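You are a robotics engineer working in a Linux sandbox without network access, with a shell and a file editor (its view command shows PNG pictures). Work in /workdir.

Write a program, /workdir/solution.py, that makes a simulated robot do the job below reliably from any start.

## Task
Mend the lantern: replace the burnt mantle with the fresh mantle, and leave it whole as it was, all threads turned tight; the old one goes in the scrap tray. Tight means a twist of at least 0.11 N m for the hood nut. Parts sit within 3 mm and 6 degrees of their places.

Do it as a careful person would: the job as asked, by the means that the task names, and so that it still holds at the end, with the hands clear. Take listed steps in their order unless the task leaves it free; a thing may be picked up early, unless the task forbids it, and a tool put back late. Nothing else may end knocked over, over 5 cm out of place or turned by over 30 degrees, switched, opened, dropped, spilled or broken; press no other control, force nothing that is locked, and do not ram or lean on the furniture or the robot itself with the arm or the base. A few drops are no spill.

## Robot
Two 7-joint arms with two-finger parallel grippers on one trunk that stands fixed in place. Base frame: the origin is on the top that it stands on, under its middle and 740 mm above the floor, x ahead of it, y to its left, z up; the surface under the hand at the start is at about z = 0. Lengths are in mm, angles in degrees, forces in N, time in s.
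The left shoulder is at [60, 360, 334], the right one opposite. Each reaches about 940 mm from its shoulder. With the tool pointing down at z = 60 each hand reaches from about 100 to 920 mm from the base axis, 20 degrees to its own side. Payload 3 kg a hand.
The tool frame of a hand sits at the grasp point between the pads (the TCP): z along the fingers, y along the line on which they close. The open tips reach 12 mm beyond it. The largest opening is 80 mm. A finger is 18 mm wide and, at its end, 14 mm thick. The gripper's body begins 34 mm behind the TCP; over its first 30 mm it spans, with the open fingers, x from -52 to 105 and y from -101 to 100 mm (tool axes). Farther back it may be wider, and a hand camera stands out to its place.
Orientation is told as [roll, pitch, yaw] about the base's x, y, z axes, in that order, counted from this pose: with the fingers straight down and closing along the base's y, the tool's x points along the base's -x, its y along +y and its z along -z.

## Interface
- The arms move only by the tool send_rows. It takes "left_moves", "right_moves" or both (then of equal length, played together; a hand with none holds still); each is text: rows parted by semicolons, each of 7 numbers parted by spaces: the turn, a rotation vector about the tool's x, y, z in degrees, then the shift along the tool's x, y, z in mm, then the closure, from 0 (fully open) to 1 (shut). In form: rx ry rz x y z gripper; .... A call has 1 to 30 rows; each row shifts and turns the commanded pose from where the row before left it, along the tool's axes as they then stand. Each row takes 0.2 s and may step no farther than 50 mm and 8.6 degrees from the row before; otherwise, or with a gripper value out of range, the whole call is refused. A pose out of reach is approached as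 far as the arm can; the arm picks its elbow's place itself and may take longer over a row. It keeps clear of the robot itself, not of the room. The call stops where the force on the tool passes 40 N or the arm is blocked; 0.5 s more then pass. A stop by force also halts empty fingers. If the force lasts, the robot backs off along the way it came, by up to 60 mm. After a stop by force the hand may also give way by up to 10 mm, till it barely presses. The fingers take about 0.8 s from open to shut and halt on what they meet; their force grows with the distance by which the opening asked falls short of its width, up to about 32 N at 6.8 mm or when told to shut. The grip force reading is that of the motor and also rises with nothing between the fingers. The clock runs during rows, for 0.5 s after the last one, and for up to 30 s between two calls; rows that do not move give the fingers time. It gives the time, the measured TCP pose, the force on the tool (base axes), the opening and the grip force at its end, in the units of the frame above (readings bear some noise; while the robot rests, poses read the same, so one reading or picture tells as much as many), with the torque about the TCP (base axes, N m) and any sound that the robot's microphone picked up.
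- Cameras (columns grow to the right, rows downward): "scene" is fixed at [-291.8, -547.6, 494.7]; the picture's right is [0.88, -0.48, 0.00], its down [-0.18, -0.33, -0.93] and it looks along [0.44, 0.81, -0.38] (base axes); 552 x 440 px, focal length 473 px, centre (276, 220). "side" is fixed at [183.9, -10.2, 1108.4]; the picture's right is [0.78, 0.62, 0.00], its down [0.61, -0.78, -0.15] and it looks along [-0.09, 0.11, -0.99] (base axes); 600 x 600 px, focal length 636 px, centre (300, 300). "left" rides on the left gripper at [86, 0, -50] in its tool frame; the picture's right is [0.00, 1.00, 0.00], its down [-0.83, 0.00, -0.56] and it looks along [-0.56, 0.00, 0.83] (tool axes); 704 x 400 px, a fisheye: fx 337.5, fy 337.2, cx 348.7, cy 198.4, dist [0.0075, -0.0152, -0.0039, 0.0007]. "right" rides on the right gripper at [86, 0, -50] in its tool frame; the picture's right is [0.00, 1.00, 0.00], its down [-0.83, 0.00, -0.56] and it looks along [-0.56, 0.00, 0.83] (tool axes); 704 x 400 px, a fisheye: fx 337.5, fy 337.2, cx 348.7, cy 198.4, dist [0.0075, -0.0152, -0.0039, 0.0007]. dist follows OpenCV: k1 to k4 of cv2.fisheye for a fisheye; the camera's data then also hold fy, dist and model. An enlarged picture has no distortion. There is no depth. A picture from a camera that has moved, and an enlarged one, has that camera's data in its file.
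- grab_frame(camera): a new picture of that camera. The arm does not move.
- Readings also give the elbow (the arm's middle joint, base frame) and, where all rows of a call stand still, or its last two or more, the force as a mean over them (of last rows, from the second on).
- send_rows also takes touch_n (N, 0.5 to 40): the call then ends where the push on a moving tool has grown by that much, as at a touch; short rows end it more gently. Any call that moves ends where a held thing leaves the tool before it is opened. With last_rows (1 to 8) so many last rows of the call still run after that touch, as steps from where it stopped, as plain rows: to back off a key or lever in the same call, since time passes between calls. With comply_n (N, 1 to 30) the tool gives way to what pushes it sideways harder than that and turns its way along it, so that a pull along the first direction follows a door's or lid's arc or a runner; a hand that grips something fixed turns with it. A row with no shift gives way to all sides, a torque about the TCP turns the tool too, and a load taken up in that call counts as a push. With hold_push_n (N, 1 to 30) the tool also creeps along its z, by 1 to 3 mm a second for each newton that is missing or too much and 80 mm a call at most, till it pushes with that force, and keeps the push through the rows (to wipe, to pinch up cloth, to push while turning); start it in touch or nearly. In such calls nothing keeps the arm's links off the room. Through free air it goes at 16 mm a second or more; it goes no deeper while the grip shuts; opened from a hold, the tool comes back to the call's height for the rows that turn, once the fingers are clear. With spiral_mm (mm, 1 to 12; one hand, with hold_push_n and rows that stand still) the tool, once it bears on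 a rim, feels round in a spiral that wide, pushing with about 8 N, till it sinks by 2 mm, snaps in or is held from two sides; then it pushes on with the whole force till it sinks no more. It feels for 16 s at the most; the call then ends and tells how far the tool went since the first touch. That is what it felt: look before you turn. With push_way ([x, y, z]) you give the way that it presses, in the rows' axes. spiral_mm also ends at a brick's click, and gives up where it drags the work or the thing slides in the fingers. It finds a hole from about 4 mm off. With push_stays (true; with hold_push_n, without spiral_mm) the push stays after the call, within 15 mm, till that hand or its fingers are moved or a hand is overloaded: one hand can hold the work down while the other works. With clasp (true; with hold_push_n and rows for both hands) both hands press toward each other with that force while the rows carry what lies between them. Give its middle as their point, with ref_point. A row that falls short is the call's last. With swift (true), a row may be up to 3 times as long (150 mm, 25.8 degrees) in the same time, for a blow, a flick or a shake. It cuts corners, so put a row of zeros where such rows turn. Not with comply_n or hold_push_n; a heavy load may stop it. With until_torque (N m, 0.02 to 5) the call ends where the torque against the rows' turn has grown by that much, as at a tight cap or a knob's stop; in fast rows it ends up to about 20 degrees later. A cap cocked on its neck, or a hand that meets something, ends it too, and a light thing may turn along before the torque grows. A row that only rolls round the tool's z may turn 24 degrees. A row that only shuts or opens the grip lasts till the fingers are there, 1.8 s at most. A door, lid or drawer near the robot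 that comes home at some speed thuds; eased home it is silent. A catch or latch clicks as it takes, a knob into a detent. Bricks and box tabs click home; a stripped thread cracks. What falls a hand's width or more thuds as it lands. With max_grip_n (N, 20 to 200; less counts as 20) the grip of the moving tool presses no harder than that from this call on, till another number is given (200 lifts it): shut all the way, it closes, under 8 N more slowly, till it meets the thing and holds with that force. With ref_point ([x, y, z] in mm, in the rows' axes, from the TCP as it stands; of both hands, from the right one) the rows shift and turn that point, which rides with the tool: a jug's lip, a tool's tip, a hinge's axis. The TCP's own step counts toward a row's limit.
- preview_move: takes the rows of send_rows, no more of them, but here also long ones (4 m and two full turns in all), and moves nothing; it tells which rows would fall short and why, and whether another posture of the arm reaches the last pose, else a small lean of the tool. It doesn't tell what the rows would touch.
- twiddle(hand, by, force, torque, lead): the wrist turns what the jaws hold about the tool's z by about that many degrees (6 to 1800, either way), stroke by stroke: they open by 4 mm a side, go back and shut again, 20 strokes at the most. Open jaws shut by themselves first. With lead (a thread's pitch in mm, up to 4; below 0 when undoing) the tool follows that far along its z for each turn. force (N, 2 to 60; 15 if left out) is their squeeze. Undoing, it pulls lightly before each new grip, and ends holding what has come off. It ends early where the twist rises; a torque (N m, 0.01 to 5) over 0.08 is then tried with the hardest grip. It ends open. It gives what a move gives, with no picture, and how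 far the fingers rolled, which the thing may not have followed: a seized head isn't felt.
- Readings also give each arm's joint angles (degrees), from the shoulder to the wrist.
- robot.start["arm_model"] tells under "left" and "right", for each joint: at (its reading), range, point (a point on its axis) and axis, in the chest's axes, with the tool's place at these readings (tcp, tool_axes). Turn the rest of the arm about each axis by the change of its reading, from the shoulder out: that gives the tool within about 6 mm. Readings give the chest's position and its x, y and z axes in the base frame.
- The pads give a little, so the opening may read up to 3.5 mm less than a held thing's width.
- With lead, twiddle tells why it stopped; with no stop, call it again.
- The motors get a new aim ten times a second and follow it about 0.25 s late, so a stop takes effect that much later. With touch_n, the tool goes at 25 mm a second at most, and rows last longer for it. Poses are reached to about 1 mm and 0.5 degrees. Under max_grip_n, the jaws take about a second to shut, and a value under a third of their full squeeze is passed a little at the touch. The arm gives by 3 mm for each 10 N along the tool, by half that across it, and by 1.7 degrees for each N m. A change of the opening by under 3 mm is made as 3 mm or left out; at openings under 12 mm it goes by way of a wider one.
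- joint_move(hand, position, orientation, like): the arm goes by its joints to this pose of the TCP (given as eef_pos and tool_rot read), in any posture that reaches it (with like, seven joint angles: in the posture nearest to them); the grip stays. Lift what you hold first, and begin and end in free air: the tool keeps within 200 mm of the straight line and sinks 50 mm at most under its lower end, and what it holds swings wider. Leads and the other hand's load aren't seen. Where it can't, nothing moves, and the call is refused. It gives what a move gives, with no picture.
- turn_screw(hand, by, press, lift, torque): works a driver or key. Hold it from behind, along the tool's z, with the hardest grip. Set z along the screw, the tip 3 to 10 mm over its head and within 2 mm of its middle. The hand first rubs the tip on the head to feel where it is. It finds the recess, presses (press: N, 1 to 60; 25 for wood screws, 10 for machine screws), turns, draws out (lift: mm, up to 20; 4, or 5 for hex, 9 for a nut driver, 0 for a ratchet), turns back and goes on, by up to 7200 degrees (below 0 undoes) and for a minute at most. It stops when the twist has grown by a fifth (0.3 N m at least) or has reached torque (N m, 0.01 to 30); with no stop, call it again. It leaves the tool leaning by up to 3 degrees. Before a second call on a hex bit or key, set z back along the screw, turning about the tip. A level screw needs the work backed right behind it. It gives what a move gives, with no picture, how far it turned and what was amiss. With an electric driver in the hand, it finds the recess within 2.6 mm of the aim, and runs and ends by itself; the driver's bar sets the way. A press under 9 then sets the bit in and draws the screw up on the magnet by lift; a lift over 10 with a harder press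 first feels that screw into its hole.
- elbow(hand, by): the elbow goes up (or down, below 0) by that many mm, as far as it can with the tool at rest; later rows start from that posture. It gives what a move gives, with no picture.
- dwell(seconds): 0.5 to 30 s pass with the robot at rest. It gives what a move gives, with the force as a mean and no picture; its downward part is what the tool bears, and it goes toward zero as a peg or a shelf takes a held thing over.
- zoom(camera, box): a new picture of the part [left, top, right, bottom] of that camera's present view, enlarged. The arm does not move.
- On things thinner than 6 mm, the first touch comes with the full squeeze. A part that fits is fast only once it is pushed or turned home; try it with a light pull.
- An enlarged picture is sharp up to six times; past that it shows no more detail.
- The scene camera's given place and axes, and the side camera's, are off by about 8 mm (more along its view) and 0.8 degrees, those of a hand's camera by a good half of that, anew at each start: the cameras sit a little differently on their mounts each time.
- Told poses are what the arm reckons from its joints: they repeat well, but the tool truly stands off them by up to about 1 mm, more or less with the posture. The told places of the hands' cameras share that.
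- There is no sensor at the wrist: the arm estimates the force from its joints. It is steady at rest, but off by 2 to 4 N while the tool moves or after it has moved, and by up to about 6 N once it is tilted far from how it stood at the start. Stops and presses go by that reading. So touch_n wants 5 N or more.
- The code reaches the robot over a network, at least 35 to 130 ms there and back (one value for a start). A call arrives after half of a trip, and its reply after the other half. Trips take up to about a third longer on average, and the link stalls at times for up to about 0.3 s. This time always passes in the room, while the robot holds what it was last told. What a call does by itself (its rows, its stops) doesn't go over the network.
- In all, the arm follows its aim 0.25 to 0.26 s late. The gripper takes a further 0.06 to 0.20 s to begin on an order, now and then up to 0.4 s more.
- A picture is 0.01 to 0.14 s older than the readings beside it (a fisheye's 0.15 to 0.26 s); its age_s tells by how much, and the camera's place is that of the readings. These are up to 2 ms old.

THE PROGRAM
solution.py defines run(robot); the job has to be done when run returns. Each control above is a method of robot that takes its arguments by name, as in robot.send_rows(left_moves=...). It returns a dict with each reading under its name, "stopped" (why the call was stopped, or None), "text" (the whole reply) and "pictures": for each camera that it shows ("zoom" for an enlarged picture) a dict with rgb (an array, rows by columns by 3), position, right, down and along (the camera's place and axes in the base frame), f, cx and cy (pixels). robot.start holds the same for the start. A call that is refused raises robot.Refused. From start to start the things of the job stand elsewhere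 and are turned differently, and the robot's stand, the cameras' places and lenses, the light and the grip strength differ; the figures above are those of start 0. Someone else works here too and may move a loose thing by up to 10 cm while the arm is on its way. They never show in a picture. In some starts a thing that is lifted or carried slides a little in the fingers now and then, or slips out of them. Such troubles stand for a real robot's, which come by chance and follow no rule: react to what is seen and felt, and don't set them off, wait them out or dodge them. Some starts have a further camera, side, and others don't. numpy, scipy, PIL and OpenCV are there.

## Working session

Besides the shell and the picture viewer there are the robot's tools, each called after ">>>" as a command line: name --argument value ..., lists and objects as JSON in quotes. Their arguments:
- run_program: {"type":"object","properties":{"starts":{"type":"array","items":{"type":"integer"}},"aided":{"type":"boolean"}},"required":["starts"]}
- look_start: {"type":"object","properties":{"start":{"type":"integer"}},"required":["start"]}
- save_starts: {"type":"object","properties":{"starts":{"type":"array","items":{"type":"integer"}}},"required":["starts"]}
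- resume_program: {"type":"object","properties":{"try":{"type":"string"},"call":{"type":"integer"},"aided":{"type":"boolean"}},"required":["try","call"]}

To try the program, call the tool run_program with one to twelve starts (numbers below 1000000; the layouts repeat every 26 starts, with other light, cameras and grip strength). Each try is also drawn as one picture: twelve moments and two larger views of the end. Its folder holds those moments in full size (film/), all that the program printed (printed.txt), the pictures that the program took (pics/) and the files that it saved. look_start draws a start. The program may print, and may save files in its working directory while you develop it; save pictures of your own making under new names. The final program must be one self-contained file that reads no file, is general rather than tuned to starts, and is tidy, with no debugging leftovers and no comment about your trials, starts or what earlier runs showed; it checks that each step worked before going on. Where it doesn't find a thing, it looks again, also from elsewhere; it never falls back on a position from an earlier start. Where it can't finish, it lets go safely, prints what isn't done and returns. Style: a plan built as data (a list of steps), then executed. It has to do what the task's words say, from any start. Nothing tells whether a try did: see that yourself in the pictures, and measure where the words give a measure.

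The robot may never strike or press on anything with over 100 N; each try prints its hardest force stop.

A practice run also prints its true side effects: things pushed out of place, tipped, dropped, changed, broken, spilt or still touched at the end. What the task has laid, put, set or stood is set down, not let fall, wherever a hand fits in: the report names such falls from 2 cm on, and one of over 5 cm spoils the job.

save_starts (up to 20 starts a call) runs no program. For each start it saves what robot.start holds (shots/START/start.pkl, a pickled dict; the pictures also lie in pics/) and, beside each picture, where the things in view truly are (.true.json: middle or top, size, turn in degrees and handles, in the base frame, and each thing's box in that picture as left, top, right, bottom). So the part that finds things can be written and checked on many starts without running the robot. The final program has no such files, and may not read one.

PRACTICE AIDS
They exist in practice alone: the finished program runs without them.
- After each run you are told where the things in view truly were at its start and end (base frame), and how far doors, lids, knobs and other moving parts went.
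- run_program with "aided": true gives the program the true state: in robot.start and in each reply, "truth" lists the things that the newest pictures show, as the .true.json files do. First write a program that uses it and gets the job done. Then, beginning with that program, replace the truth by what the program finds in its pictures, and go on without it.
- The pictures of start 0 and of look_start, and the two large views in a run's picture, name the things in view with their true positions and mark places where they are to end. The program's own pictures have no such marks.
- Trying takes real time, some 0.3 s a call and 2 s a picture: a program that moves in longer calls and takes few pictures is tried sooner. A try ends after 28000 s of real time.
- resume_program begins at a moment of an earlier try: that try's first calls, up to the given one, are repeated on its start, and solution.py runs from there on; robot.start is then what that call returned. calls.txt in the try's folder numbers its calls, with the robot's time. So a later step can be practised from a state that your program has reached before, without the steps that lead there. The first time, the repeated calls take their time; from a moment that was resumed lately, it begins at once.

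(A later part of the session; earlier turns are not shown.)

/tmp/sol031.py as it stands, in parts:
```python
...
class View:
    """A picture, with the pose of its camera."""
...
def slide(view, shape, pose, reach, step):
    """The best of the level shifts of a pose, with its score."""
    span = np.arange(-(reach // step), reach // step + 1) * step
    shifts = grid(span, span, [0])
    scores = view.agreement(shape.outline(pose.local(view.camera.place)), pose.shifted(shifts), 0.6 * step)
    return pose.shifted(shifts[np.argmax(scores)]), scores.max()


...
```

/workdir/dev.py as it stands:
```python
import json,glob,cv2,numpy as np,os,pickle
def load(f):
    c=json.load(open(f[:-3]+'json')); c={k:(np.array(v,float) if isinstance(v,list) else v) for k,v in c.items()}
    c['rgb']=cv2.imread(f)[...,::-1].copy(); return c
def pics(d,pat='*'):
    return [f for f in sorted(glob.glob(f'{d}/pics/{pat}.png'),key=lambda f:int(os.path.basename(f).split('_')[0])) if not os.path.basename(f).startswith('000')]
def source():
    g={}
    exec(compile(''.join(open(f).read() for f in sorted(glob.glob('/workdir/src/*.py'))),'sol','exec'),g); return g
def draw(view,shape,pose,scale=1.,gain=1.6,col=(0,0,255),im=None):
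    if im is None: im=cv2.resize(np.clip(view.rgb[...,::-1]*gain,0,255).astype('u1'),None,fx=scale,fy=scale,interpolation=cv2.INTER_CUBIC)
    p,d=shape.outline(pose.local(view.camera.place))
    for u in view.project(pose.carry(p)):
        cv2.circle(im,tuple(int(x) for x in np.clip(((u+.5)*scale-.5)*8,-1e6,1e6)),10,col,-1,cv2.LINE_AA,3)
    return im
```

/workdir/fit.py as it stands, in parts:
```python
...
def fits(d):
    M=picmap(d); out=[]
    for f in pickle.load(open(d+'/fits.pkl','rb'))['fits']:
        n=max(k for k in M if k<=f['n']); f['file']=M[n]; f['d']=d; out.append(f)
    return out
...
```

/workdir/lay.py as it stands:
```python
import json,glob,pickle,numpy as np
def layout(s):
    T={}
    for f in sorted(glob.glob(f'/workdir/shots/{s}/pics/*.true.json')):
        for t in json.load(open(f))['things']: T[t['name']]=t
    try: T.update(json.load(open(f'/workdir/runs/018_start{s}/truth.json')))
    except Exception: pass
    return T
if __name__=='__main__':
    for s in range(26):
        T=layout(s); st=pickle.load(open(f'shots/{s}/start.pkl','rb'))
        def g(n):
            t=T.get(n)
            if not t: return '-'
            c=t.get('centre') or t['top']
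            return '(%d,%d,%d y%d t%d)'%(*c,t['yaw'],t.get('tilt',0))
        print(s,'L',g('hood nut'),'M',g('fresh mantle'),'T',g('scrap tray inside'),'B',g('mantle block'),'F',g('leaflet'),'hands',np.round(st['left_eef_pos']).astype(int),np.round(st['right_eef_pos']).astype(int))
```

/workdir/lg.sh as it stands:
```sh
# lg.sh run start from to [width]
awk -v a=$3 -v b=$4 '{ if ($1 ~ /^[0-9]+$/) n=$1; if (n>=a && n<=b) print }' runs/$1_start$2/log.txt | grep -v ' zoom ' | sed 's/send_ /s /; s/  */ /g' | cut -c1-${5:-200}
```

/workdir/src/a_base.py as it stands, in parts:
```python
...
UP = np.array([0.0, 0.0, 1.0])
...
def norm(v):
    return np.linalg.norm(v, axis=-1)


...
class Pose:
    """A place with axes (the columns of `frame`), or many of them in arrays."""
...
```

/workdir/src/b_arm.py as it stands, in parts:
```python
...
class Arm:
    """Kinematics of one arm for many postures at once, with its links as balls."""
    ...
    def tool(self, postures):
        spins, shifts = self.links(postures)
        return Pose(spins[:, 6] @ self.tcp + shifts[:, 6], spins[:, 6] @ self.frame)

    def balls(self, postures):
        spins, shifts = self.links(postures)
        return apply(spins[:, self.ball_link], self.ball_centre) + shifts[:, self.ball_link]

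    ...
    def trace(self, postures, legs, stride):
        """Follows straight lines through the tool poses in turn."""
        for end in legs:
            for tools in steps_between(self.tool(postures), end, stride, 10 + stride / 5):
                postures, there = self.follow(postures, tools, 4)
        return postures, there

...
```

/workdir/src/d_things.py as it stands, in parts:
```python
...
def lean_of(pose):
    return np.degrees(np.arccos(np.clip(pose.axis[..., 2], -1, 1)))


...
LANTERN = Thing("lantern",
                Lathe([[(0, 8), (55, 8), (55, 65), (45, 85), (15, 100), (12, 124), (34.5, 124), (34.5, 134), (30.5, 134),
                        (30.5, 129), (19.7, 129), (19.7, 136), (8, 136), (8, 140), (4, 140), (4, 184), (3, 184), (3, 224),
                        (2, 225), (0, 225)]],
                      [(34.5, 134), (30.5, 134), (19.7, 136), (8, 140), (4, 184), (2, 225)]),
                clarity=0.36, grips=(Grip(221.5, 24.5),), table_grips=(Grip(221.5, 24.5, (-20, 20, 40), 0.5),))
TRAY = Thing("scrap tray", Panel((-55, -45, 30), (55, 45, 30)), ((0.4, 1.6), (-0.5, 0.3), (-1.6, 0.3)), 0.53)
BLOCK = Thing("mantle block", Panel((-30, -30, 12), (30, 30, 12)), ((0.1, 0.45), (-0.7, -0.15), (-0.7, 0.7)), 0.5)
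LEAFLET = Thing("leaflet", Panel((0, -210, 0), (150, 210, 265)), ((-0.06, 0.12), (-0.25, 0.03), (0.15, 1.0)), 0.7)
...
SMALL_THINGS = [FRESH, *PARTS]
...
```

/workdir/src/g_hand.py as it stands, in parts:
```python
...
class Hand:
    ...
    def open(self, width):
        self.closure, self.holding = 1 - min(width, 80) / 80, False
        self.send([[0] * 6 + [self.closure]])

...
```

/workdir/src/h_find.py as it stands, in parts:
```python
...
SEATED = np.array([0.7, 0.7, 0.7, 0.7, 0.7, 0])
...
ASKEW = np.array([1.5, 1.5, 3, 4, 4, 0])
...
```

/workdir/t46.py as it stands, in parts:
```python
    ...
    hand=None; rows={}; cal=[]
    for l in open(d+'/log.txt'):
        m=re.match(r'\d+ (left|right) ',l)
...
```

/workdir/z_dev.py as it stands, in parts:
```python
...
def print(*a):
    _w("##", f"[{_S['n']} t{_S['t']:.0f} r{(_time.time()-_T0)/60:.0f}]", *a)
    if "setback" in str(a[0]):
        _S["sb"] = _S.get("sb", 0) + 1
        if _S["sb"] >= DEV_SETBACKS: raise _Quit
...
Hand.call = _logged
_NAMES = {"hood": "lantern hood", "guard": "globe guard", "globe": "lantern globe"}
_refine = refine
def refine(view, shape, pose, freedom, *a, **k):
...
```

```bash
cd /workdir && ./lg.sh 038 3 417 452 200 | sed 's/ q (.*)//' | cut -c1-170; echo; ./lg.sh 038 21 424 455 200 | sed 's/ q (.*)//' | cut -c1-170
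```

```text
 fit 417 lantern foot (189.4,57.4,0.3) ax (0.00,0.00,1.00) yaw0 moved (-0.1,-0.3,0.3) score 0.36 
418 right s t676 r4 (191.7,57.3,294.5) h160 t40 F (0.1,0.1,-1.2) M (0.29,0.31,-0.12) w59.3 
 fit 419 guard foot (189.2,59.2,239.6) ax (0.01,-0.00,1.00) yaw0 moved (-0.1,1.1,-0.8) score 0.60 ERR (-1.6,1.2,-0.4) tilt0
420 right s t677 r1 (191.8,55.8,294.1) h160 t40 F (0.5,-0.8,-0.8) M (0.23,0.29,-0.14) w59.3 
421 right s t684 r30 {'touch_n': 6} (192.1,55.6,219.5) h160 t40 F (-1.4,-0.8,1.2) M (0.30,-0.07,-0.05) w59.3 
422 right s t687 r16 {'touch_n': 6} (192.3,55.3,188.4) h160 t40 F (2.6,1.1,-0.4) M (0.29,0.37,0.12) w59.3: the force on the tool changed by as m
423 right s t688 r4 {'touch_n': 6} (192.5,55.5,188.0) h160 t40 F (2.1,2.0,-1.0) M (-0.03,0.39,0.03) w59.3: the force on the tool changed by as mu
424 right s t698 r2 {'hold_push_n': 5} (193.4,56.4,182.5) h161 t40 F (-0.9,-0.6,-0.2) M (0.31,0.05,-0.20) w59.3: it sank and bears again, or is h
425 right s t699 r1 (193.4,56.4,182.4) h161 t40 F (-1.0,0.0,-0.9) M (0.30,0.05,-0.20) w75.4 
426 right s t701 r6 (230.8,41.4,234.7) h160 t40 F (1.2,-1.5,-0.2) M (0.35,0.17,-0.16) w75.4 
 fit 427 guard foot (192.3,55.7,129.7) ax (-0.00,-0.02,1.00) yaw-0 moved (1.0,0.3,0.7) score 0.21 ERR (-0.7,-1.8,0.7) tilt0
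## [427 t701 r20] setback: the guard is not seen in its place
428 right s t706 r18 {'touch_n': 7} (257.3,31.0,268.4) h160 t40 F (1.6,0.4,-2.5) M (0.00,0.47,0.14) w75.4 
429 right joint t708 r1 (198.0,72.9,302.5) h240 t15 F (0.5,-0.9,-2.1) M (-0.03,0.10,-0.16) w75.4 
 route right of 12 cost 0.12 src (198,73,303) goal (198,73,303) open 80 h240 t15 lift 0.0
 fit 430 lantern foot (191.0,56.3,-1.2) ax (0.00,0.00,1.00) yaw0 moved (-0.4,0.9,-1.2) score 0.34 
 fit 432 guard foot (191.1,57.3,128.5) ax (0.01,0.00,1.00) yaw-0 moved (0.1,1.0,-2.5) score 0.55 ERR (-1.8,0.4,-0.5) tilt0
433 right joint t714 r1 (213.8,96.0,232.4) h240 t40 F (-0.2,-3.5,0.7) M (0.43,0.19,-0.11) w75.4 
434 right s t714 r1 (213.8,95.9,232.3) h240 t40 F (-0.1,-3.6,0.7) M (0.43,0.17,-0.13) w75.4 
435 right preview_move every row is in reach
 route right of 12 cost 1.61 src (191,57,129) goal (191,56,129) open 76 h240 t40 lift 70.0
 fit 436 guard foot (191.2,57.3,128.9) ax (0.00,0.00,1.00) yaw-0 moved (0.1,0.0,0.4) score 0.52 ERR (-1.7,0.4,-0.1) tilt0
437 right s t716 r1 (213.7,96.1,232.3) h240 t40 F (0.5,-3.5,0.8) M (0.46,0.17,-0.23) w75.4 
438 right s t719 r13 {'touch_n': 8} (193.1,60.1,183.1) h240 t40 F (1.0,-1.5,1.1) M (0.12,0.28,-0.13) w75.4 
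439 right s t721 r1 {'max_grip_n': 20} (192.6,59.5,183.4) h240 t40 F (2.4,-3.9,1.8) M (0.06,0.07,-0.07) w58.9 
440 right s t723 r10 (193.2,59.2,293.6) h240 t40 F (0.7,-2.6,-0.4) M (0.28,0.22,-0.09) w58.9 
441 right s t724 r3 (172.5,-1.0,293.5) h240 t40 F (0.3,-1.5,1.1) M (0.18,0.15,-0.19) w58.9 
442 right s t726 r6 (224.9,115.3,294.5) h240 t40 F (-0.3,-3.7,-0.7) M (0.25,0.01,-0.02) w58.9 
 fit 443 lantern foot (191.3,57.0,0.4) ax (0.00,0.00,1.00) yaw0 moved (0.4,0.7,0.4) score 0.31 
444 right s t728 r4 (191.8,59.1,294.6) h240 t40 F (-1.5,-1.3,-0.3) M (0.15,-0.01,-0.07) w58.9 
 fit 445 guard foot (190.7,57.4,241.1) ax (-0.02,0.01,1.00) yaw1 moved (0.1,0.4,0.6) score 0.57 ERR (-1.9,0.7,0.1) tilt1
446 right s t730 r1 (193.3,58.6,294.2) h239 t41 F (1.3,-1.6,-1.0) M (0.11,0.26,-0.04) w58.9 
447 right s t736 r30 {'touch_n': 6} (192.4,58.3,219.6) h239 t41 F (0.7,-1.7,0.5) M (0.18,0.05,-0.04) w58.9 
448 right s t740 r17 {'touch_n': 6} (191.8,58.9,186.8) h239 t41 F (-0.3,-2.5,-1.2) M (0.15,0.16,-0.15) w59.0: the force on the tool changed by as
449 right s t741 r4 {'touch_n': 6} (192.0,59.1,186.3) h239 t41 F (-0.7,-2.3,-0.9) M (0.09,0.06,0.00) w59.0: the force on the tool changed by as mu
450 right s t753 r2 {'hold_push_n': 5} (195.9,57.9,181.6) h240 t41 F (-2.1,-2.0,0.7) M (0.30,0.15,0.05) w58.9: it sank and bears again, or is held
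451 right s t754 r1 (195.9,57.9,181.5) h240 t41 F (-1.1,-2.3,0.1) M (0.30,0.11,0.06) w76.0 
452 right s t756 r6 (216.3,93.3,232.2) h239 t40 F (1.0,-3.1,-0.7) M (0.12,0.17,-0.23) w76.0 

424 right s t634 r8 (249.8,175.7,263.9) h200 t40 F (-0.3,2.6,-2.9) M (-0.32,0.20,0.09) w24.2 
 fit 425 lantern foot (187.0,153.1,-0.8) ax (0.00,0.00,1.00) yaw0 moved (0.4,-0.3,-0.8) score 0.49 
426 right s t636 r4 (189.6,154.7,264.0) h200 t40 F (-1.6,2.3,-1.1) M (0.01,-0.09,0.23) w24.2 
 fit 427 fresh mantle foot (188.8,155.2,240.2) ax (-0.01,0.00,1.00) yaw-10 moved (1.6,1.3,0.2) score 0.66 ERR (0.5,1.2,-2.8) tilt1
428 right s t638 r1 (188.4,152.7,264.0) h200 t41 F (1.4,3.0,-0.6) M (-0.22,0.20,0.24) w24.2 
429 right s t643 r30 {'touch_n': 6} (188.1,153.2,205.3) h200 t41 F (1.1,1.4,0.4) M (-0.02,-0.08,0.13) w24.2: the force on the tool changed by a
430 right s t645 r19 {'touch_n': 6} (188.4,153.3,204.7) h200 t41 F (0.0,1.9,-0.6) M (-0.13,0.03,0.04) w24.2: the force on the tool changed by as
431 right s t653 r2 {'hold_push_n': 5} (188.8,153.0,161.0) h200 t41 F (-1.4,1.8,1.6) M (-0.12,-0.24,0.40) w24.2: it sank and bears again, or is 
432 right s t654 r1 (188.7,152.9,160.9) h200 t41 F (-1.5,1.7,1.3) M (-0.11,-0.26,0.42) w40.3 
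433 right s t656 r6 (228.1,166.6,213.4) h200 t41 F (-1.2,1.8,-3.7) M (-0.33,0.09,0.14) w40.3 
 fit 434 fresh mantle foot (184.5,150.9,140.4) ax (0.01,0.01,1.00) yaw-0 moved (-0.6,-0.2,0.4) score 0.20 ERR (-2.3,-0.8,0.4) tilt0
## [434 t656 r20] setback: the fresh mantle is not seen in its place
435 right s t661 r19 {'touch_n': 7} (256.3,176.9,247.0) h200 t41 F (-0.5,0.8,-2.8) M (-0.14,0.05,0.05) w40.3 
436 left joint t662 r1 (-65.4,564.6,804.3) h301 t6 F (-0.9,-1.9,0.1) M (0.30,-0.03,0.01) w80.1 
437 right joint t664 r1 (205.0,153.1,301.9) h180 t15 F (-1.3,3.8,-1.8) M (-0.30,0.09,0.08) w40.3 
 route right of 12 cost 0.12 src (205,153,303) goal (205,153,303) open 80 h180 t15 lift 0.0
 fit 438 lantern foot (186.8,153.4,0.2) ax (0.00,0.00,1.00) yaw0 moved (-0.2,0.3,0.2) score 0.34 
 fit 440 fresh mantle foot (186.6,153.3,136.4) ax (0.01,0.00,1.00) yaw-0 moved (-0.2,-0.1,-3.6) score 0.53 ERR (-0.2,1.3,-3.6) tilt0
441 left joint t668 r1 (-65.4,564.5,804.3) h301 t6 F (-0.2,-2.3,-0.1) M (0.29,0.05,0.00) w80.1 
442 right joint t670 r1 (237.9,162.8,202.7) h190 t48 F (-2.2,2.5,-0.5) M (-0.28,-0.16,0.38) w40.3 
443 right s t671 r1 (237.8,162.9,202.7) h190 t48 F (-1.7,2.0,-0.5) M (-0.24,-0.14,0.32) w40.3 
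444 right preview_move every row is in reach
 route right of 12 cost 1.64 src (187,153,136) goal (187,153,140) open 40 h190 t48 lift 70.0
 fit 445 fresh mantle foot (185.8,153.1,137.6) ax (-0.01,0.00,1.00) yaw-0 moved (1.2,-0.2,1.2) score 0.52 ERR (-1.3,1.1,-2.4) tilt0
446 right s t672 r1 (235.9,162.2,205.3) h190 t48 F (-0.8,0.7,-2.6) M (-0.13,-0.01,0.04) w40.3 
447 right s t676 r14 {'touch_n': 8} (188.3,153.3,161.2) h190 t48 F (0.7,2.3,-1.4) M (-0.14,0.18,0.26) w40.3 
448 right s t677 r1 {'max_grip_n': 20} (188.3,153.3,161.1) h190 t48 F (0.3,2.2,-1.1) M (-0.14,0.13,0.25) w24.4 
449 right s t679 r9 (187.5,152.5,264.3) h190 t48 F (-1.0,3.1,-2.0) M (-0.26,0.11,0.30) w24.4 
450 right s t680 r3 (252.8,141.9,262.8) h190 t48 F (-1.7,2.4,-0.6) M (-0.16,-0.15,0.32) w24.4 
451 right s t681 r2 (254.9,153.8,264.0) h180 t48 F (-0.2,1.5,-0.3) M (-0.24,-0.13,0.12) w24.4 
 fit 452 lantern foot (187.5,153.8,1.8) ax (0.00,0.00,1.00) yaw0 moved (0.6,0.4,1.8) score 0.48 
453 right s t683 r4 (190.8,153.4,263.6) h180 t48 F (0.0,0.0,-2.8) M (-0.03,0.21,-0.01) w24.4 
 fit 454 fresh mantle foot (189.1,154.2,240.3) ax (0.01,0.00,1.00) yaw-10 moved (1.2,0.8,0.3) score 0.75 ERR (-0.7,1.2,-2.7) tilt0
455 right s t684 r1 (188.9,153.3,263.6) h180 t48 F (-0.1,1.1,-1.2) M (0.04,0.02,0.05) w24.4 
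```

```bash
cd /workdir && cat off.py; cat t40.py; cat sub.py; cat t33.py; cat t20.py; cat why.py; ls runs/038_start8/pics | tail -5
```

```text
from t11 import *
import time
class R:
    class Refused(Exception): pass
def offline(d):
    s=int(d.split('start')[1]); r=R(); r.start=pickle.load(open(f'shots/{s%26}/start.pkl','rb')); job=Job(r); w=job.world
    D=pickle.load(open(d+'/fits.pkl','rb')); N={t.name:t for t in (LANTERN,TRAY,BLOCK,LEAFLET,*SMALL_THINGS)}
    w.poses={N[k]:Pose(*v) for k,v in D['poses'].items()}; F=frame(s%26)
    w.stack={N[k]:v for k,v in D['stack'].items()} if 'stack' in D else {p:p.seat for p in PARTS if p not in w.poses}
    w.hedge=[Solid(F@upright((1362,0,0)),0,3000,(1000,3000))]; w.chart(D['bare'])
    job.crew.choose_rests()
    for h in job.crew.hands: h.calibrated=True; h.readings[h.name+'_joint angles']=h.arm.rest
    return job,D
from why import *
import glob
rows=[]
for d in sorted(glob.glob('runs/036_start*')):
    F=pickle.load(open(d+'/fits.pkl','rb'))['fits']; out=[]
    for a,b in zip(F,F[1:]):
        if b['thing']=='hood nut' and np.allclose(b['freedom'],THREADED) and 'hood nut' in b['truth']:
            t=np.array(b['truth']['hood nut']['centre'],float)-7*UP; e=b['pose'][0]-t; l=a['pose'][0]-t*[1,1,0]
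            ray=unit(t-b['camera'][0]); lev=unit(ray*[1,1,0]); k=-ray[2]/norm(ray[:2])
            rel=(e-l)[2]+k*((e-l)@lev); rows.append((e[2],e[2]-l[2],rel,l[2],l@lev,e@lev)); out.append('%.1f/%.1f'%(e[2],rel))
    print(d[9:],' '.join(out))
R=np.array(rows); print(R.mean(0).round(2),R.std(0).round(2),np.abs(R).max(0).round(2))
def sub(f,a,b,n=1):
    f='/workdir/src/'+f if '/' not in f else f
    s=open(f).read(); assert s.count(a)==n,(f,a,s.count(a)); open(f,'w').write(s.replace(a,b))
def between(f,a,b,new):
    f='/workdir/src/'+f if '/' not in f else f
    s=open(f).read(); i=s.index(a); j=s.index(b,i) if b else len(s); open(f,'w').write(s[:i]+new+s[j:])
from t20 import *
def sim(s,seed=0):
    job=tw(s); w=job.world; w.random=np.random.default_rng(seed); log=[]; t=time.time()
    job.finder.need=lambda p:None
    def carry(part,offers):
        if not offers: raise NoWay('x')
        h,r=offers[0]; log.append('%s:%s%.1f'%(part.name[:5],h.name[0],r.cost)+('/o80' if r.opening>79 else '')+('' if on_lantern(r.goal) else '>%d,%d'%tuple(r.goal.place[:2])))
        w.stack.pop(part,None); w.poses.pop(part,None)
        if on_lantern(r.goal): w.stack[part]=part.seat
        else: w.poses[part]=r.goal
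    def shift(pl):
        of=job.lantern_moves(pl)
        if not of: raise NoWay('x')
        log.append('SHIFT%d,%d'%tuple((pl-w.poses[LANTERN].place)[:2])); w.poses[LANTERN]=upright(pl)
    job.carry,job.shift_lantern=carry,shift
    try:
        for what,step,*a in PLAN[5:-1]:
            if step in(Job.unscrew,Job.tighten): log.append('tw'+best(job.twists())); continue
            step(job,*a)
            if step is Job.clear_way:
                log.append('[%.0fs]'%(time.time()-t))
                if SHORT: break
    except Setback as e: log.append('FAIL '+str(e))
    print(s,' '.join(log),'%.0fs'%(time.time()-t),flush=True)
SHORT=int(sys.argv[1])
for s in sys.argv[2:]: sim(int(s)%26,int(s)//26)
from why import *
import sys
VERB[0]=0
def tw(s):
    """world from truth"""
    T=layout(s); r=R(); r.start=pickle.load(open(f'shots/{s}/start.pkl','rb')); job=Job(r); w=job.world; F=frame(s)
    w.poses[LANTERN]=upright(F.place); t=T['scrap tray inside']; w.poses[TRAY]=upright(np.array(t.get('top') or t['centre'])*[1,1,0],t['yaw'])
    b=T.get('mantle block'); w.poses[BLOCK]=upright(np.array(b['centre'])*[1,1,0],b['yaw']) if b else F@upright((-10,200,0))
    m=T['fresh mantle']; c=np.array(m['centre'],float)
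    w.poses[FRESH]=upright(c-19*UP) if m.get('tilt',0)<45 else upright(c*[1,1,0],m['yaw']+90)@FRESH.leaning(90)
    f=T.get('leaflet'); lf=upright(np.array(f['centre'])*[1,1,0],f['yaw']+90) if f else F@upright((300,300,0))
    w.poses[LEAFLET]=lf@upright((-101,0,0)); w.hedge=[Solid(F@upright((1362,0,0)),0,3000,(1000,3000))]
    loc=F.local(MAP_CELLS); bare=(loc[...,0]<520)&(loc[...,0]>-290)&(np.abs(loc[...,1])<630)&(w.footprint_gaps(MAP_CELLS)>10)
    w.chart(bare|(norm(MAP_CELLS-F.place)<125)); w.uncharted.aside[:]=999; job.crew.choose_rests()
    for h in job.crew.hands: h.calibrated=True; h.readings[h.name+'_joint angles']=h.arm.rest
    return job
def best(of): return ' '.join('%s%.1f'%(n[0],min(r.cost for h,r in of if h.name==n)) for n in('left','right') if any(h.name==n for h,r in of)) or '--'
if __name__=='__main__':
  for s in map(int,sys.argv[1:]):
    job=tw(s); w=job.world; t=time.time(); nut=in_a_row([w.pose_of(NUT)])
    o=[best(job.crew.offers(lambda p:p.twists(p.grasps(nut,NUT.tilts)),NUT))]
    w.stack={BURNT:140}; o.append(best(job.offers(BURNT,*job.tray_places(BURNT)))); w.stack={}
    o.append(best(job.offers(FRESH,*job.seats(FRESH))))
    if o[-1]=='--': o.append(best(job.offers(FRESH,*job.spots(FRESH,w.poses[FRESH]))))
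    print(s,[int(h.arm.tall[0]-h.arm.rest[0]+.5) for h in job.crew.hands],'twist|scrap|fresh|relay',' | '.join(o),'%.0fs'%(time.time()-t),flush=True)
from off import *
_p=Route.passing
def passing(self,rooms):
    out=_p(self,rooms)
    if VERB[0]: print('     %d->%d'%(len(self.cost),len(out.cost)),'ok by column',(rooms>ROOM_AT_WORK[:rooms.shape[1]]).sum(0).tolist(),end=';')
    return out
VERB=[1]; Route.passing=passing
def near(P,q):
    a=P.arm; B=a.balls(q[None])[0]; H=a.tool(q[None])[0].carry(HAND_POINTS); out=[]
    for i,s in enumerate(P.solids):
        g=s.gaps(B)-a.ball_size; j=g.argmin() if 0 else np.flatnonzero(a.ball_link>1)[g[a.ball_link>1].argmin()]; at=getattr(s,'pose',AS_IT_IS).place.round().astype(int).tolist()
        out+=[(round(g[j]),'ball%d/l%d'%(j,a.ball_link[j]),i,at),(round(s.gaps(H).min()),'hand',i,at)]
    own=(3,5,6,7,8) if a.name=='left' else (4,9,10,11,12)
    return sorted(o for o in out if not(o[2] in own and o[1].endswith('l2')))[:3]
649_zoom.png
651_zoom.json
651_zoom.png
658_zoom.json
658_zoom.png
```

```bash
cd /workdir && cat t11.py | head -40; ls runs/038_start8/pics | wc -l;  ls runs/038_start8/pics | sed -n '1,14p'; cat runs/038_start8/pics/658_zoom.json; tail -3 runs/038_start8/calls.txt | cut -c1-200
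```

```text
from dev import *
from lay import layout
globals().update(source())
np.set_printoptions(suppress=True,linewidth=200)
def frame(s):
    T=layout(s)['hood nut']; return upright(np.array(T['centre'])*[1,1,0],T['yaw']+90)
if __name__=='__main__':
  for s,n,q in ((12,'right',(6,-29,-1,132,-1,72,1)),(12,'right',(8,-26,-2,130,4,75,-1)),(19,'left',(74,-50,-30,160,-31,75,-50)),(19,'left',(83,-50,-36,164,-36,77,-52))):
    st=pickle.load(open(f'shots/{s}/start.pkl','rb')); a=Arm(st,n); B=frame(s).local(a.balls(np.array([q],float))[0])
    print(s,n,[ (int(l),*b.round().astype(int).tolist()) for l,b in zip(a.ball_link,B) if l>2])
  for s in range(26):
    st=pickle.load(open(f'shots/{s}/start.pkl','rb')); out=[]
    for n in('left','right'):
        a=Arm(st,n); B=frame(s).local(a.balls(np.array([st[n+'_joint angles']],float))[0]); i=np.argmax(B[:,0]+a.ball_size); out.append((B[i].round().astype(int).tolist(),int(B[i,0]+a.ball_size[i]),'base',frame(s).local(a.base).round()[:2].tolist()))
    print(s,out)
188
000_left.json
000_left.png
000_right.json
000_right.png
000_scene.json
000_scene.png
000_side.json
000_side.png
015_left.json
015_left.png
016_zoom.json
016_zoom.png
018_zoom.json
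018_zoom.png
{"position": [135.0, -236.6, 345.9], "right": [-0.9406, -0.3394, 0.0063], "down": [-0.2804, 0.7873, 0.5492], "along": [-0.1914, 0.5148, -0.8357], "f": 2626.2, "cx": 405.3, "cy": 227.5, "age_s": 0.214}601 976.2 s send_rows
602 978.0 s send_rows
603 978.0 s zoom
```

```bash
cd /workdir && cat > zp.py <<'E'
from off import *
import glob,json,re
from PIL import Image
def zooms(d):
    calls=[int(l.split()[0]) for l in open(d+'/log.txt') if re.match(r'\d+ \w+ zoom',l)]
    files=sorted(glob.glob(d+'/pics/*_zoom.json'),key=lambda f:int(f.split('/')[-1].split('_')[0]))
    return dict(zip(calls,files)) if len(calls)==len(files) else {}
def view_of(Z,f):
    j=json.load(open(Z[f['n']])); j['rgb']=np.array(Image.open(Z[f['n']].replace('.json','.png')).convert('RGB')); return View(j,Pose(*f['camera']))
N={t.name:t for t in (LANTERN,TRAY,BLOCK,LEAFLET,*SMALL_THINGS)}
TN={"hood":"lantern hood","guard":"globe guard","globe":"lantern globe"}
E
cat > t47.py <<'E'
from zp import *
for d in sorted(sum((glob.glob(f'runs/{r}_start*') for r in sys.argv[1:]),[])):
    Z=zooms(d); out=[]
    if not Z: continue
    for f in pickle.load(open(d+'/fits.pkl','rb'))['fits']:
        if np.allclose(f['freedom'],SEATED):
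            v=view_of(Z,f); p=N[f['thing']]; st=Pose(f['start'][0]*[1,1,0]+(p.seat+p.thread)*UP,np.eye(3))
            pose,sc=refine(v,p.shape,slide(v,p.shape,st,4,2)[0],ASKEW); t=f['truth'].get(TN.get(p.name,p.name),{})
            out.append('%s %.2f>%.2f z%+.1f l%.1f%s'%(p.name[:2]+p.name[-1],f['score']/p.clarity,sc/p.clarity,pose.place[2]-st.place[2],lean_of(pose),'!T%d'%t['tilt'] if t.get('tilt',0)>1 else ''))
    if out: print(d[5:].replace('_start','/'),' | '.join(out),flush=True)
E
OMP_NUM_THREADS=1 python3 t47.py 038 036 031
```

```text
Traceback (most recent call last):
  File "/workdir/t47.py", line 2, in <module>
    for d in sorted(sum((glob.glob(f'runs/{r}_start*') for r in sys.argv[1:]),[])):
                                                                ^^^
NameError: name 'sys' is not defined. Did you forget to import 'sys'?
```

```bash
cd /workdir && sed -i 's/import glob,json,re/import glob,json,re,sys/' zp.py && OMP_NUM_THREADS=1 python3 t47.py 038 036 031
```

```text
031/1 fre 0.79>0.82 z-2.3 l0.6 | gle 1.40>1.40 z-0.6 l0.4 | gud 1.10>0.84 z-0.3 l3.7 | hod 1.14>1.03 z+0.3 l2.2 | hot 0.99>1.00 z-1.3 l1.4
031/13 fre 0.83>0.66 z-1.5 l2.5 | gle 1.44>1.44 z-0.3 l0.2 | gud 1.01>1.01 z-0.6 l0.2 | hod 0.93>0.94 z-0.2 l1.9 | hot 1.07>1.08 z+0.1 l0.9
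031/14 fre 0.63>0.82 z-3.0 l0.9 | gle 1.35>1.35 z-0.2 l0.4 | gud 0.94>0.94 z-0.7 l0.2 | hod 0.89>0.93 z-0.6 l1.5 | hot 1.02>1.04 z-0.2 l2.0
031/15 fre 0.66>0.67 z-2.8 l0.7 | gle 1.24>1.25 z-0.6 l0.4 | gud 0.81>0.93 z-0.4 l0.8 | hod 1.06>1.04 z-0.8 l1.9 | hot 0.96>0.96 z-0.8 l1.5
031/20 fre 0.73>0.79 z-3.0 l0.6 | gle 1.39>1.04 z-1.0 l1.9 | gud 0.98>0.98 z-0.4 l0.2 | hod 1.05>1.01 z+0.1 l1.2 | hot 1.04>1.04 z+0.7 l0.7
031/21 fre 0.65>0.85 z-5.1 l1.2 | gle 0.60>0.65 z+3.1 l3.4 | gud 0.49>0.49 z-0.9 l3.3 | hod 0.98>0.91 z+0.1 l1.8
031/3 fre 0.82>0.79 z-2.5 l0.9 | gle 1.44>1.44 z-0.1 l0.3 | gud 0.96>0.85 z-0.5 l1.6 | hod 1.02>1.02 z+0.0 l1.8 | hot 0.99>0.99 z-0.1 l1.5
031/5 fre 0.91>0.93 z-2.8 l0.7 | gle 1.48>1.48 z-0.5 l0.2 | gud 1.01>0.88 z-0.4 l4.4 | hod 1.03>1.04 z-0.8 l2.0 | hot 1.02>1.02 z+0.3 l0.9
031/6 fre 0.76>0.67 z-4.3 l2.1 | gle 1.25>1.01 z+0.6 l3.1 | gud 0.93>0.93 z-0.3 l0.2 | hod 0.95>0.95 z-0.1 l2.0 | hot 1.05>1.07 z-0.6 l1.6
031/8 fre 0.81>0.86 z-3.5 l1.2 | gle 0.60>0.86 z-0.8 l2.8 | gud 0.93>0.92 z-0.6 l4.6 | hod 0.97>0.98 z-0.5 l1.6
036/16 fre 0.68>0.68 z-3.3 l3.4 | gle 1.39>1.39 z-0.6 l0.5 | gud 1.00>0.88 z-0.8 l5.3 | hod 1.01>1.05 z-0.5 l1.3 | hot 0.99>1.00 z-1.3 l0.7
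036/18 fre 0.81>0.85 z-2.0 l0.5 | gle 0.94>1.16 z-0.6 l0.4 | gud 0.94>0.94 z+0.2 l0.4 | hod 1.04>1.05 z-0.5 l1.7 | hot 1.01>1.03 z+0.0 l1.7
036/19 fre 0.73>0.76 z-1.4 l2.7!T180 | gle 1.17>1.06 z-0.9 l2.3 | gud 1.00>1.00 z-0.2 l0.5 | hod 0.97>0.98 z+0.9 l2.0 | hot 1.09>1.09 z-0.2 l0.3
036/2 fre 0.84>0.84 z-1.9 l0.1 | gle 0.71>1.09 z+0.2 l6.6 | gud 1.00>1.00 z-1.1 l0.1 | hod 0.96>0.96 z-0.1 l2.0 | hot 0.96>0.96 z+0.1 l0.4
036/22 fre 1.01>0.89 z+4.1 l2.4 | gle 1.50>1.24 z-0.5 l3.8
036/23 fre 0.78>0.81 z-2.7 l0.4 | gle 1.40>1.40 z-0.6 l0.3 | gud 1.02>1.02 z-0.8 l0.2 | hod 1.07>1.07 z-0.1 l0.8 | hot 1.00>1.02 z-0.4 l1.3
036/7 fre 0.74>0.77 z+4.2 l4.8 | gle 1.38>0.94 z+5.4 l2.5 | gud 0.98>0.98 z-0.3 l0.2 | hod 1.03>1.04 z-0.8 l2.0 | hot 1.02>1.02 z-0.2 l1.1
036/9 fre 0.67>0.83 z-3.2 l0.4 | gle 0.94>0.86 z-0.4 l2.0 | gud 0.95>0.95 z-0.3 l0.3 | hod 1.06>1.06 z-0.3 l1.8 | hot 1.07>1.08 z-0.7 l1.0
038/0 fre 0.83>0.74 z-3.3 l4.5 | gle 1.24>1.24 z-1.0 l0.4 | gud 0.93>0.77 z+0.9 l4.1 | hod 0.99>0.97 z-0.2 l2.2 | hot 1.07>1.07 z-0.2 l0.9
038/10 fre 0.79>0.76 z-5.5 l2.1 | gle 1.33>1.33 z-0.4 l0.4 | gud 0.96>0.95 z-0.2 l0.4 | hod 0.97>0.97 z-0.2 l1.6 | hot 0.99>1.00 z-0.7 l1.2
038/11 fre 0.85>0.83 z-3.1 l1.0 | gle 1.12>1.12 z-0.8 l1.4 | gud 0.97>0.86 z-0.6 l4.7 | hod 0.98>0.98 z-0.5 l2.2 | hot 0.99>1.00 z-1.2 l0.6
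038/13 fre 0.63>0.66 z-2.7 l0.4 | gle 1.41>1.41 z-0.6 l0.2 | gud 1.06>1.05 z-0.2 l0.1 | hod 1.05>1.05 z-0.3 l2.1 | hot 0.92>0.94 z+0.2 l1.3
038/17 fre 0.90>0.90 z-1.2 l0.6 | gle 1.29>1.28 z-0.4 l0.4 | gud 1.02>1.02 z-0.9 l0.4 | hod 1.10>0.99 z-0.2 l2.4 | hot 0.99>1.00 z-0.5 l1.7
038/21 fre 0.36>0.40 z+1.1 l3.6 | fre 0.75>0.76 z-2.4 l1.1 | gle 1.10>1.36 z-0.2 l0.5 | gud 1.04>1.05 z-0.5 l0.3 | hod 0.96>0.96 z+0.2 l1.8 | hot 0.99>1.00 z-1.2 l0.4
038/22 fre 0.65>0.60 z+2.2 l2.2 | gle 1.50>1.09 z-1.3 l3.9 | gud 1.03>1.03 z-1.0 l0.4 | hod 0.96>0.93 z-0.5 l2.4 | hot 1.03>1.03 z-0.7 l1.0
038/3 fre 0.79>0.79 z-1.3 l0.6 | gle 1.36>1.36 z-0.1 l0.4 | gud 0.38>0.85 z+0.7 l0.2 | gud 1.00>1.00 z-0.8 l0.3 | hod 0.94>0.95 z-0.4 l1.9 | hot 1.03>1.04 z-0.1 l0.2
038/4 fre 1.03>1.02 z-1.3 l0.6
038/8 fre 0.71>0.80 z-5.1 l0.2 | gle 1.44>0.68 z+2.2 l4.5 | gud 0.48>0.93 z-0.9 l4.7!T5 | hod 0.88>0.89 z+0.5 l2.5!T5 | hot 1.02>1.03 z-2.1 l0.7
038/9 fre 0.84>0.75 z-5.0 l3.4 | gle 0.93>0.93 z+0.0 l2.0 | gud 0.86>0.80 z-0.5 l2.2 | hod 0.99>0.99 z+0.3 l1.9 | hot 1.01>1.02 z-0.5 l1.2
```

```bash
cd /workdir && cat > t47.py <<'E'
from zp import *
rows={}
for d in sorted(sum((glob.glob(f'runs/{r}_start*') for r in sys.argv[1:]),[])):
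    Z=zooms(d); out=[]
    if not Z: continue
    for f in pickle.load(open(d+'/fits.pkl','rb'))['fits']:
        if np.allclose(f['freedom'],SEATED):
            v=view_of(Z,f); p=N[f['thing']]; st=Pose(f['start'][0]*[1,1,0]+(p.seat+p.thread)*UP,np.eye(3)); t=f['truth'].get(TN.get(p.name,p.name),{})
            g=slide(v,p.shape,st,4,1)[0]
            a=refine(v,p.shape,g,SEATED)[1]/p.clarity; pose,b=refine(v,p.shape,g,ASKEW); b/=p.clarity
            rows.setdefault(p.name,[]).append((f['score']/p.clarity,a,b,lean_of(pose),d[5:],t.get('tilt')))
for k,r in rows.items():
    print(k,'old',np.sort([x[0] for x in r])[:5].round(2),'new',np.sort([x[1] for x in r])[:5].round(2))
    for x in sorted(r,key=lambda x:x[1]/x[2])[:3]: print('    %.2f %.2f %.2f l%.1f %s %s'%x)
E
OMP_NUM_THREADS=1 python3 t47.py 038 036 031
```

```text
fresh mantle old [0.36 0.63 0.63 0.65 0.65] new [0.63 0.64 0.64 0.65 0.66]
    0.63 0.63 0.82 l0.9 031_start14 0
    0.65 0.65 0.81 l1.0 031_start21 0
    0.67 0.70 0.83 l0.4 036_start9 0
globe old [0.6  0.6  0.71 0.93 0.94] new [0.93 1.1  1.15 1.17 1.24]
    0.93 0.93 1.35 l0.2 038_start9 0
    1.10 1.10 1.36 l0.4 038_start21 0
    0.94 1.15 1.16 l0.4 036_start18 0
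guard old [0.38 0.48 0.49 0.81 0.86] new [0.79 0.81 0.85 0.86 0.93]
    0.48 0.79 0.93 l4.7 038_start8 5
    0.81 0.81 0.93 l0.8 031_start15 0
    1.06 1.05 1.06 l0.1 038_start13 0
hood old [0.88 0.89 0.93 0.94 0.95] new [0.88 0.9  0.93 0.94 0.94]
    0.89 0.90 0.96 l1.1 031_start14 0
    1.01 1.01 1.05 l1.3 036_start16 0
    0.94 0.94 0.96 l2.1 038_start3 0
hood nut old [0.92 0.96 0.96 0.99 0.99] new [0.93 0.96 0.96 0.99 0.99]
    1.01 1.01 1.03 l1.7 036_start18 0
    1.02 1.02 1.04 l2.0 031_start14 0
    1.02 1.01 1.03 l0.7 038_start8 0
```

```bash
cd /workdir && grep -n 'route\|^##' runs/038_start4/log.txt | cut -c1-150 | sed -n '22,60p'; ./lg.sh 038 4 303 332 260 | cut -c1-250
```

```text
129:   route right of 12 cost 0.15 src (330,220,440) goal (330,220,440) open 80 h165 t22 lift 0.0
131:## [85 t148 r5] clear the way for the fresh mantle
135:   route right of 12 cost 0.14 src (230,0,440) goal (230,0,440) open 80 h195 t22 lift 0.0
153:   route right of 12 cost 0.14 src (330,220,440) goal (330,220,440) open 80 h165 t22 lift 0.0
158:   route right of 12 cost 0.17 src (150,0,300) goal (150,0,300) open 80 h195 t30 lift 0.0
172:   route right of 12 cost 0.55 src (168,115,0) goal (231,6,0) open 40 h290 t0 lift 0.0
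185:## [129 t237 r9] unscrew the nut
189:   route right of 12 cost 0.59 src (230,6,215) goal (230,6,215) open 40 h290 t0 lift 0.0
370:## [302 t465 r16] take off the nut
374:   route right of 8 cost 4.01 src (229,9,215) goal (410,210,0) open 40 h250 t0 lift 70.0
384:## [313 t490 r17]   setback: the right arm stopped: stopped in row 6 (right hand): the arm was blocked (upper arm on something outside); the comma
389:## [317 t500 r17]   setback: the right arm stopped: stopped in row 5 (right hand): the arm was blocked (upper arm on something outside); the comma
394:## [321 t504 r17]   setback: the right arm stopped: stopped in row 2 (right hand): the arm was blocked (upper arm on something outside); the comma
398:## [324 t508 r17]   setback: the right arm stopped: stopped in row 2 (right hand): the arm was blocked (upper arm on something outside); the comma
402:## [327 t512 r17]   setback: the right arm stopped: stopped in row 4 (right hand): the arm was blocked (upper arm on something outside); the comma
412:   route right of 12 cost 0.12 src (411,211,270) goal (411,211,270) open 80 h320 t20 lift 0.0
417:## [338 t536 r18] take off the hood
426:   route left of 9 cost 3.28 src (229,9,187) goal (260,-180,0) open 50 h110 t0 lift 70.0
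445:## [360 t577 r19] take off the guard
452:   route left of 12 cost 3.56 src (230,8,129) goal (410,330,0) open 76 h180 t40 lift 70.0
470:## [380 t614 r20] take off the globe
474:   route left of 12 cost 3.13 src (231,8,129) goal (320,150,0) open 64 h180 t42 lift 70.0
492:## [397 t645 r21] put the burnt mantle in the scrap tray
496:   route left of 6 cost 6.71 src (231,8,140) goal (95,-112,12) open 31 h180 t40 lift 150.0
517:## [416 t674 r21] put on the fresh mantle
530:   route right of 12 cost 3.29 src (124,186,-1) goal (231,7,140) open 40 h178 t48 lift 70.0
551:## [444 t732 r23] put on the globe
555:   route right of 12 cost 2.02 src (320,151,0) goal (230,8,129) open 64 h250 t42 lift 70.0
558:## [448 t739 r23]   setback: the globe is not where it was expected
559:## world {'lantern': '(229.6,7.9,0.0)', 'leaflet': '(482.4,143.7,-2.0)', 'scrap tray': '(92.2,-115.7,-0.8)', 'mantle block': '(304.1,263.5,-0.6)',
303 right joint t475 r1 (229.0,9.3,296.1) h250 t0 F (-0.4,-1.0,0.7) M (0.16,-0.12,0.09) w41.0 q (12,-35,51,146,30,62,-28) 
304 right s t475 r1 (229.0,9.4,296.1) h250 t0 F (-0.3,-1.1,0.6) M (0.17,-0.11,0.09) w41.0 q (12,-35,51,146,30,62,-29) 
305 right preview_move every row is in reach
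 route right of 8 cost 4.01 src (229,9,215) goal (410,210,0) open 40 h250 t0 lift 70.0
 fit 306 lantern foot (229.3,8.9,0.2) ax (0.00,0.00,1.00) yaw0 moved (-0.2,-0.4,0.2) score 0.41 
307 right s t477 r1 (229.2,9.4,297.2) h250 t0 F (-0.1,-1.4,0.3) M (0.20,-0.08,-0.02) w41.0 q (12,-35,51,146,30,62,-29) 
308 right s t480 r14 {'touch_n': 8} (229.6,9.2,230.5) h250 t0 F (0.0,0.0,0.7) M (-0.05,-0.04,-0.03) w41.0 q (9,-27,57,150,31,50,-27) 
309 right s t482 r1 {'max_grip_n': 20} (230.1,8.8,230.6) h250 t0 F (1.2,-1.1,0.4) M (-0.06,-0.04,-0.05) w23.8 q (9,-27,57,150,31,50,-27) 
310 right s t483 r3 (228.7,8.6,256.8) h250 t0 F (0.7,-0.3,0.1) M (0.05,0.10,-0.16) w23.8 q (11,-31,55,149,31,54,-28) 
311 right s t484 r3 (272.5,58.1,256.9) h250 t0 F (0.2,0.2,0.0) M (0.00,-0.26,-0.06) w23.8 q (-2,-18,64,139,20,51,-22) 
312 right s t487 r11 (329.3,117.5,195.3) h250 t1 F (0.6,-0.8,0.7) M (0.10,0.01,0.00) w23.8 q (4,20,57,126,-25,45,8) stopped in row 6 (right hand): the arm was blocked (upper arm on something outside); the commanded pose is now the measured one
313 right s t490 r11 (272.4,58.0,256.6) h250 t0 F (-0.6,0.0,-0.1) M (-0.05,-0.14,-0.10) w23.8 q (-1,-17,63,139,20,51,-22) 
## [313 t490 r17] setback: the right arm stopped: stopped in row 6 (right hand): the arm was blocked (upper arm on something outside); the commanded pose is now the measured one
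314 right s t494 r1 (272.4,58.2,256.4) h250 t0 F (-0.6,0.0,-0.1) M (-0.04,-0.13,-0.10) w23.8 q (-1,-17,63,139,20,51,-22) 
315 right s t496 r5 (315.8,107.3,256.8) h250 t0 F (0.4,0.4,0.3) M (-0.18,-0.08,-0.13) w23.8 q (-9,8,72,127,-10,51,-2) 
316 right s t498 r15 (340.8,130.9,216.2) h250 t0 F (0.2,-0.7,-1.2) M (0.05,-0.05,-0.25) w23.8 q (5,20,57,121,-23,50,6) stopped in row 5 (right hand): the arm was blocked (upper arm on something outside); the commanded pose is now the measured one
317 right s t500 r6 (316.0,107.1,257.0) h250 t0 F (-0.5,-0.4,-1.1) M (0.23,-0.05,0.01) w23.8 q (-4,7,66,127,-8,51,-3) 
## [317 t500 r17] setback: the right arm stopped: stopped in row 5 (right hand): the arm was blocked (upper arm on something outside); the commanded pose is now the measured one
318 right s t501 r1 (315.9,107.2,255.6) h250 t0 F (-0.7,-0.7,-1.0) M (0.25,-0.09,0.04) w23.8 q (-4,7,66,127,-8,51,-3) 
319 right s t503 r5 (359.6,155.6,256.8) h250 t0 F (-1.0,-1.2,-1.0) M (0.07,-0.14,-0.16) w23.8 q (7,22,57,113,-22,57,5) 
320 right s t503 r13 (360.3,156.2,253.9) h250 t0 F (-0.8,-0.9,-1.4) M (0.02,-0.09,-0.12) w23.8 q (7,23,57,113,-23,57,5) stopped in row 2 (right hand): the arm was blocked (upper arm on something outside); the commanded pose is now the measured one
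321 right s t504 r1 (360.0,154.7,257.1) h250 t0 F (-0.7,-1.7,-0.8) M (0.06,-0.07,-0.23) w23.8 q (7,22,57,113,-22,57,5) 
## [321 t504 r17] setback: the right arm stopped: stopped in row 2 (right hand): the arm was blocked (upper arm on something outside); the commanded pose is now the measured one
322 right s t505 r1 (359.8,154.9,255.9) h250 t0 F (-1.1,-1.3,-0.3) M (0.02,-0.15,-0.20) w23.8 q (7,22,57,113,-22,57,5) 
323 right s t507 r5 (362.0,157.2,255.9) h250 t0 F (0.3,-0.2,1.0) M (0.02,0.06,-0.18) w23.8 q (11,21,53,112,-20,56,3) stopped in row 2 (right hand): the arm was blocked (upper arm on something outside); the commanded pose is now the measured one
324 right s t508 r1 (359.7,154.6,255.8) h250 t0 F (1.6,-0.3,1.0) M (-0.02,0.18,-0.21) w23.8 q (10,20,53,113,-20,56,3) 
## [324 t508 r17] setback: the right arm stopped: stopped in row 2 (right hand): the arm was blocked (upper arm on something outside); the commanded pose is now the measured one
325 right s t509 r1 (359.5,154.7,256.7) h250 t0 F (1.3,0.1,0.8) M (-0.09,0.14,-0.20) w23.8 q (10,20,53,113,-20,56,3) 
326 right s t511 r5 (377.8,179.6,257.2) h250 t0 F (-0.2,-0.4,-0.3) M (0.05,-0.03,-0.10) w23.8 q (20,24,44,106,-19,58,2) stopped in row 4 (right hand): the arm was blocked (upper arm on something outside); the commanded pose is now the measured one
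327 right s t512 r4 (359.7,154.7,257.2) h250 t0 F (0.6,1.5,-1.1) M (-0.10,0.14,-0.13) w23.8 q (16,18,46,113,-16,55,0) 
## [327 t512 r17] setback: the right arm stopped: stopped in row 4 (right hand): the arm was blocked (upper arm on something outside); the commanded pose is now the measured one
328 right s t513 r1 (359.6,154.6,255.7) h250 t0 F (0.4,0.5,-0.9) M (0.05,0.11,-0.15) w23.8 q (16,18,46,113,-16,55,0) 
329 right s t515 r5 (402.8,203.2,257.1) h250 t0 F (0.4,-1.1,0.1) M (0.18,0.01,-0.10) w23.8 q (23,30,42,97,-22,62,2) 
330 right s t518 r12 (409.8,210.0,87.4) h250 t0 F (0.5,-0.6,0.5) M (0.08,-0.03,-0.08) w23.8 q (30,45,32,98,-32,46,7) 
331 right s t525 r30 {'touch_n': 6} (410.9,210.7,15.5) h250 t0 F (-0.1,0.1,1.3) M (-0.07,-0.01,-0.12) w23.8 q (32,54,29,94,-36,42,9) stopped in row 30 (right hand): the force on the tool changed by as much as was asked; the commanded pose now lies on
332 right s t526 r7 {'touch_n': 7} (411.2,210.6,15.5) h250 t0 F (-0.1,-0.3,0.7) M (-0.07,-0.02,-0.15) w23.8 q (32,54,29,94,-36,42,9) stopped in row 3 (right hand): the force on the tool changed by as much as was asked; the commanded pose now lies on 
```

```bash
cd /workdir && grep '## hedge' runs/038_start4/log.txt; cat > t48.py <<'E'
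from zp import *
def moves(d):
    last={}
    for l in open(d+'/log.txt'):
        m=re.match(r'(\d+) (left|right) (\w+) t\d+ r(\d+) .* q \((.*?)\) (.*)',l)
        if m:
            q=np.array(m.group(5).split(','),float); h=m.group(2)
            if m.group(3)=='send_' and h in last: yield int(m.group(1)),h,last[h],q,int(m.group(4)),m.group(6)
            last[h]=q
if __name__=='__main__':
  rows=[]
  for d in sorted(glob.glob('runs/038_start*')):
    s=int(d.split('start')[1]); st=pickle.load(open(f'shots/{s%26}/start.pkl','rb')); A={n:Arm(st,n) for n in('left','right')}
    for n,h,a,b,r,why in moves(d):
        arm=A[h]; T=arm.tool(np.array([a,b])); dist=norm(T.place[0]-T.place[1])
        if dist<100 or n<10: continue
        p,_=arm.trace(a[None],[T[1:]],25); B=arm.balls(np.array([p[0],b]))[:,8:10].mean(1)
        rows.append((norm(B[0]-B[1]),s,n,h,dist,a,b,p[0]))
  e=np.array([r[0] for r in rows]); print(len(e),np.percentile(e,[50,75,90,97,100]).round())
  for r in sorted(rows,key=lambda r:-r[0])[:14]: print('%.0f'%r[0],*r[1:4],'%.0f'%r[4],*[x.round().astype(int).tolist() for x in r[5:]])
E
OMP_NUM_THREADS=1 python3 t48.py
```

```text
## hedge [('362', '-45')]
159 [ 1.  2.  4.  7. 25.]
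25 4 312 right 108 [-2, -18, 64, 139, 20, 51, -22] [4, 20, 57, 126, -25, 45, 8] [-2, 24, 64, 125, -31, 47, 12]
12 4 313 right 108 [4, 20, 57, 126, -25, 45, 8] [-1, -17, 63, 139, 20, 51, -22] [-4, -19, 66, 139, 23, 52, -24]
12 8 573 left 282 [-3, 19, 54, 149, -39, 25, -55] [-18, 35, 108, 139, -39, 60, -134] [-19, 33, 109, 139, -37, 59, -136]
8 12 347 right 183 [89, 6, -21, 118, 1, 99, -2] [86, 30, -25, 113, 5, 81, -14] [83, 29, -22, 113, 4, 81, -13]
7 4 407 left 139 [67, -6, -8, 137, 34, 75, 42] [80, 16, -5, 121, 29, 77, 29] [75, 16, 0, 121, 28, 76, 30]
7 0 527 right 310 [-59, 16, 64, 155, -39, 23, 61] [-73, 17, 122, 140, -19, 52, 82] [-75, 16, 124, 140, -18, 52, 81]
6 8 593 left 230 [-16, 38, 78, 133, -51, 51, -142] [-16, 36, 106, 139, -41, 60, -133] [-17, 35, 106, 139, -40, 59, -134]
6 12 289 right 214 [106, -20, -36, 148, -15, 49, -138] [96, 25, -33, 132, 28, 30, -180] [98, 26, -35, 132, 30, 30, -181]
6 0 371 right 284 [77, -20, -30, 149, -13, 50, 28] [66, 8, -48, 157, 20, 18, -31] [70, 9, -51, 157, 22, 18, -33]
5 3 304 right 212 [55, -3, -3, 130, 40, 72, 53] [57, 18, -5, 132, 90, 30, 50] [54, 18, -2, 132, 89, 29, 50]
5 22 685 right 129 [41, -11, 10, 143, 9, 67, 15] [50, -31, 13, 161, 18, 68, 20] [49, -31, 14, 161, 19, 68, 19]
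4 3 442 right 126 [76, -1, -7, 125, 6, 96, 8] [78, 20, -10, 96, 8, 104, 5] [75, 20, -7, 96, 7, 104, 6]
4 17 308 right 265 [111, -23, -46, 147, -21, 52, 1] [94, 19, -51, 146, 35, 26, -68] [95, 20, -52, 146, 36, 26, -69]
4 12 308 right 228 [105, -30, -38, 153, -22, 53, -55] [102, 17, -48, 147, 32, 24, -114] [104, 18, -49, 147, 33, 24, -115]
```

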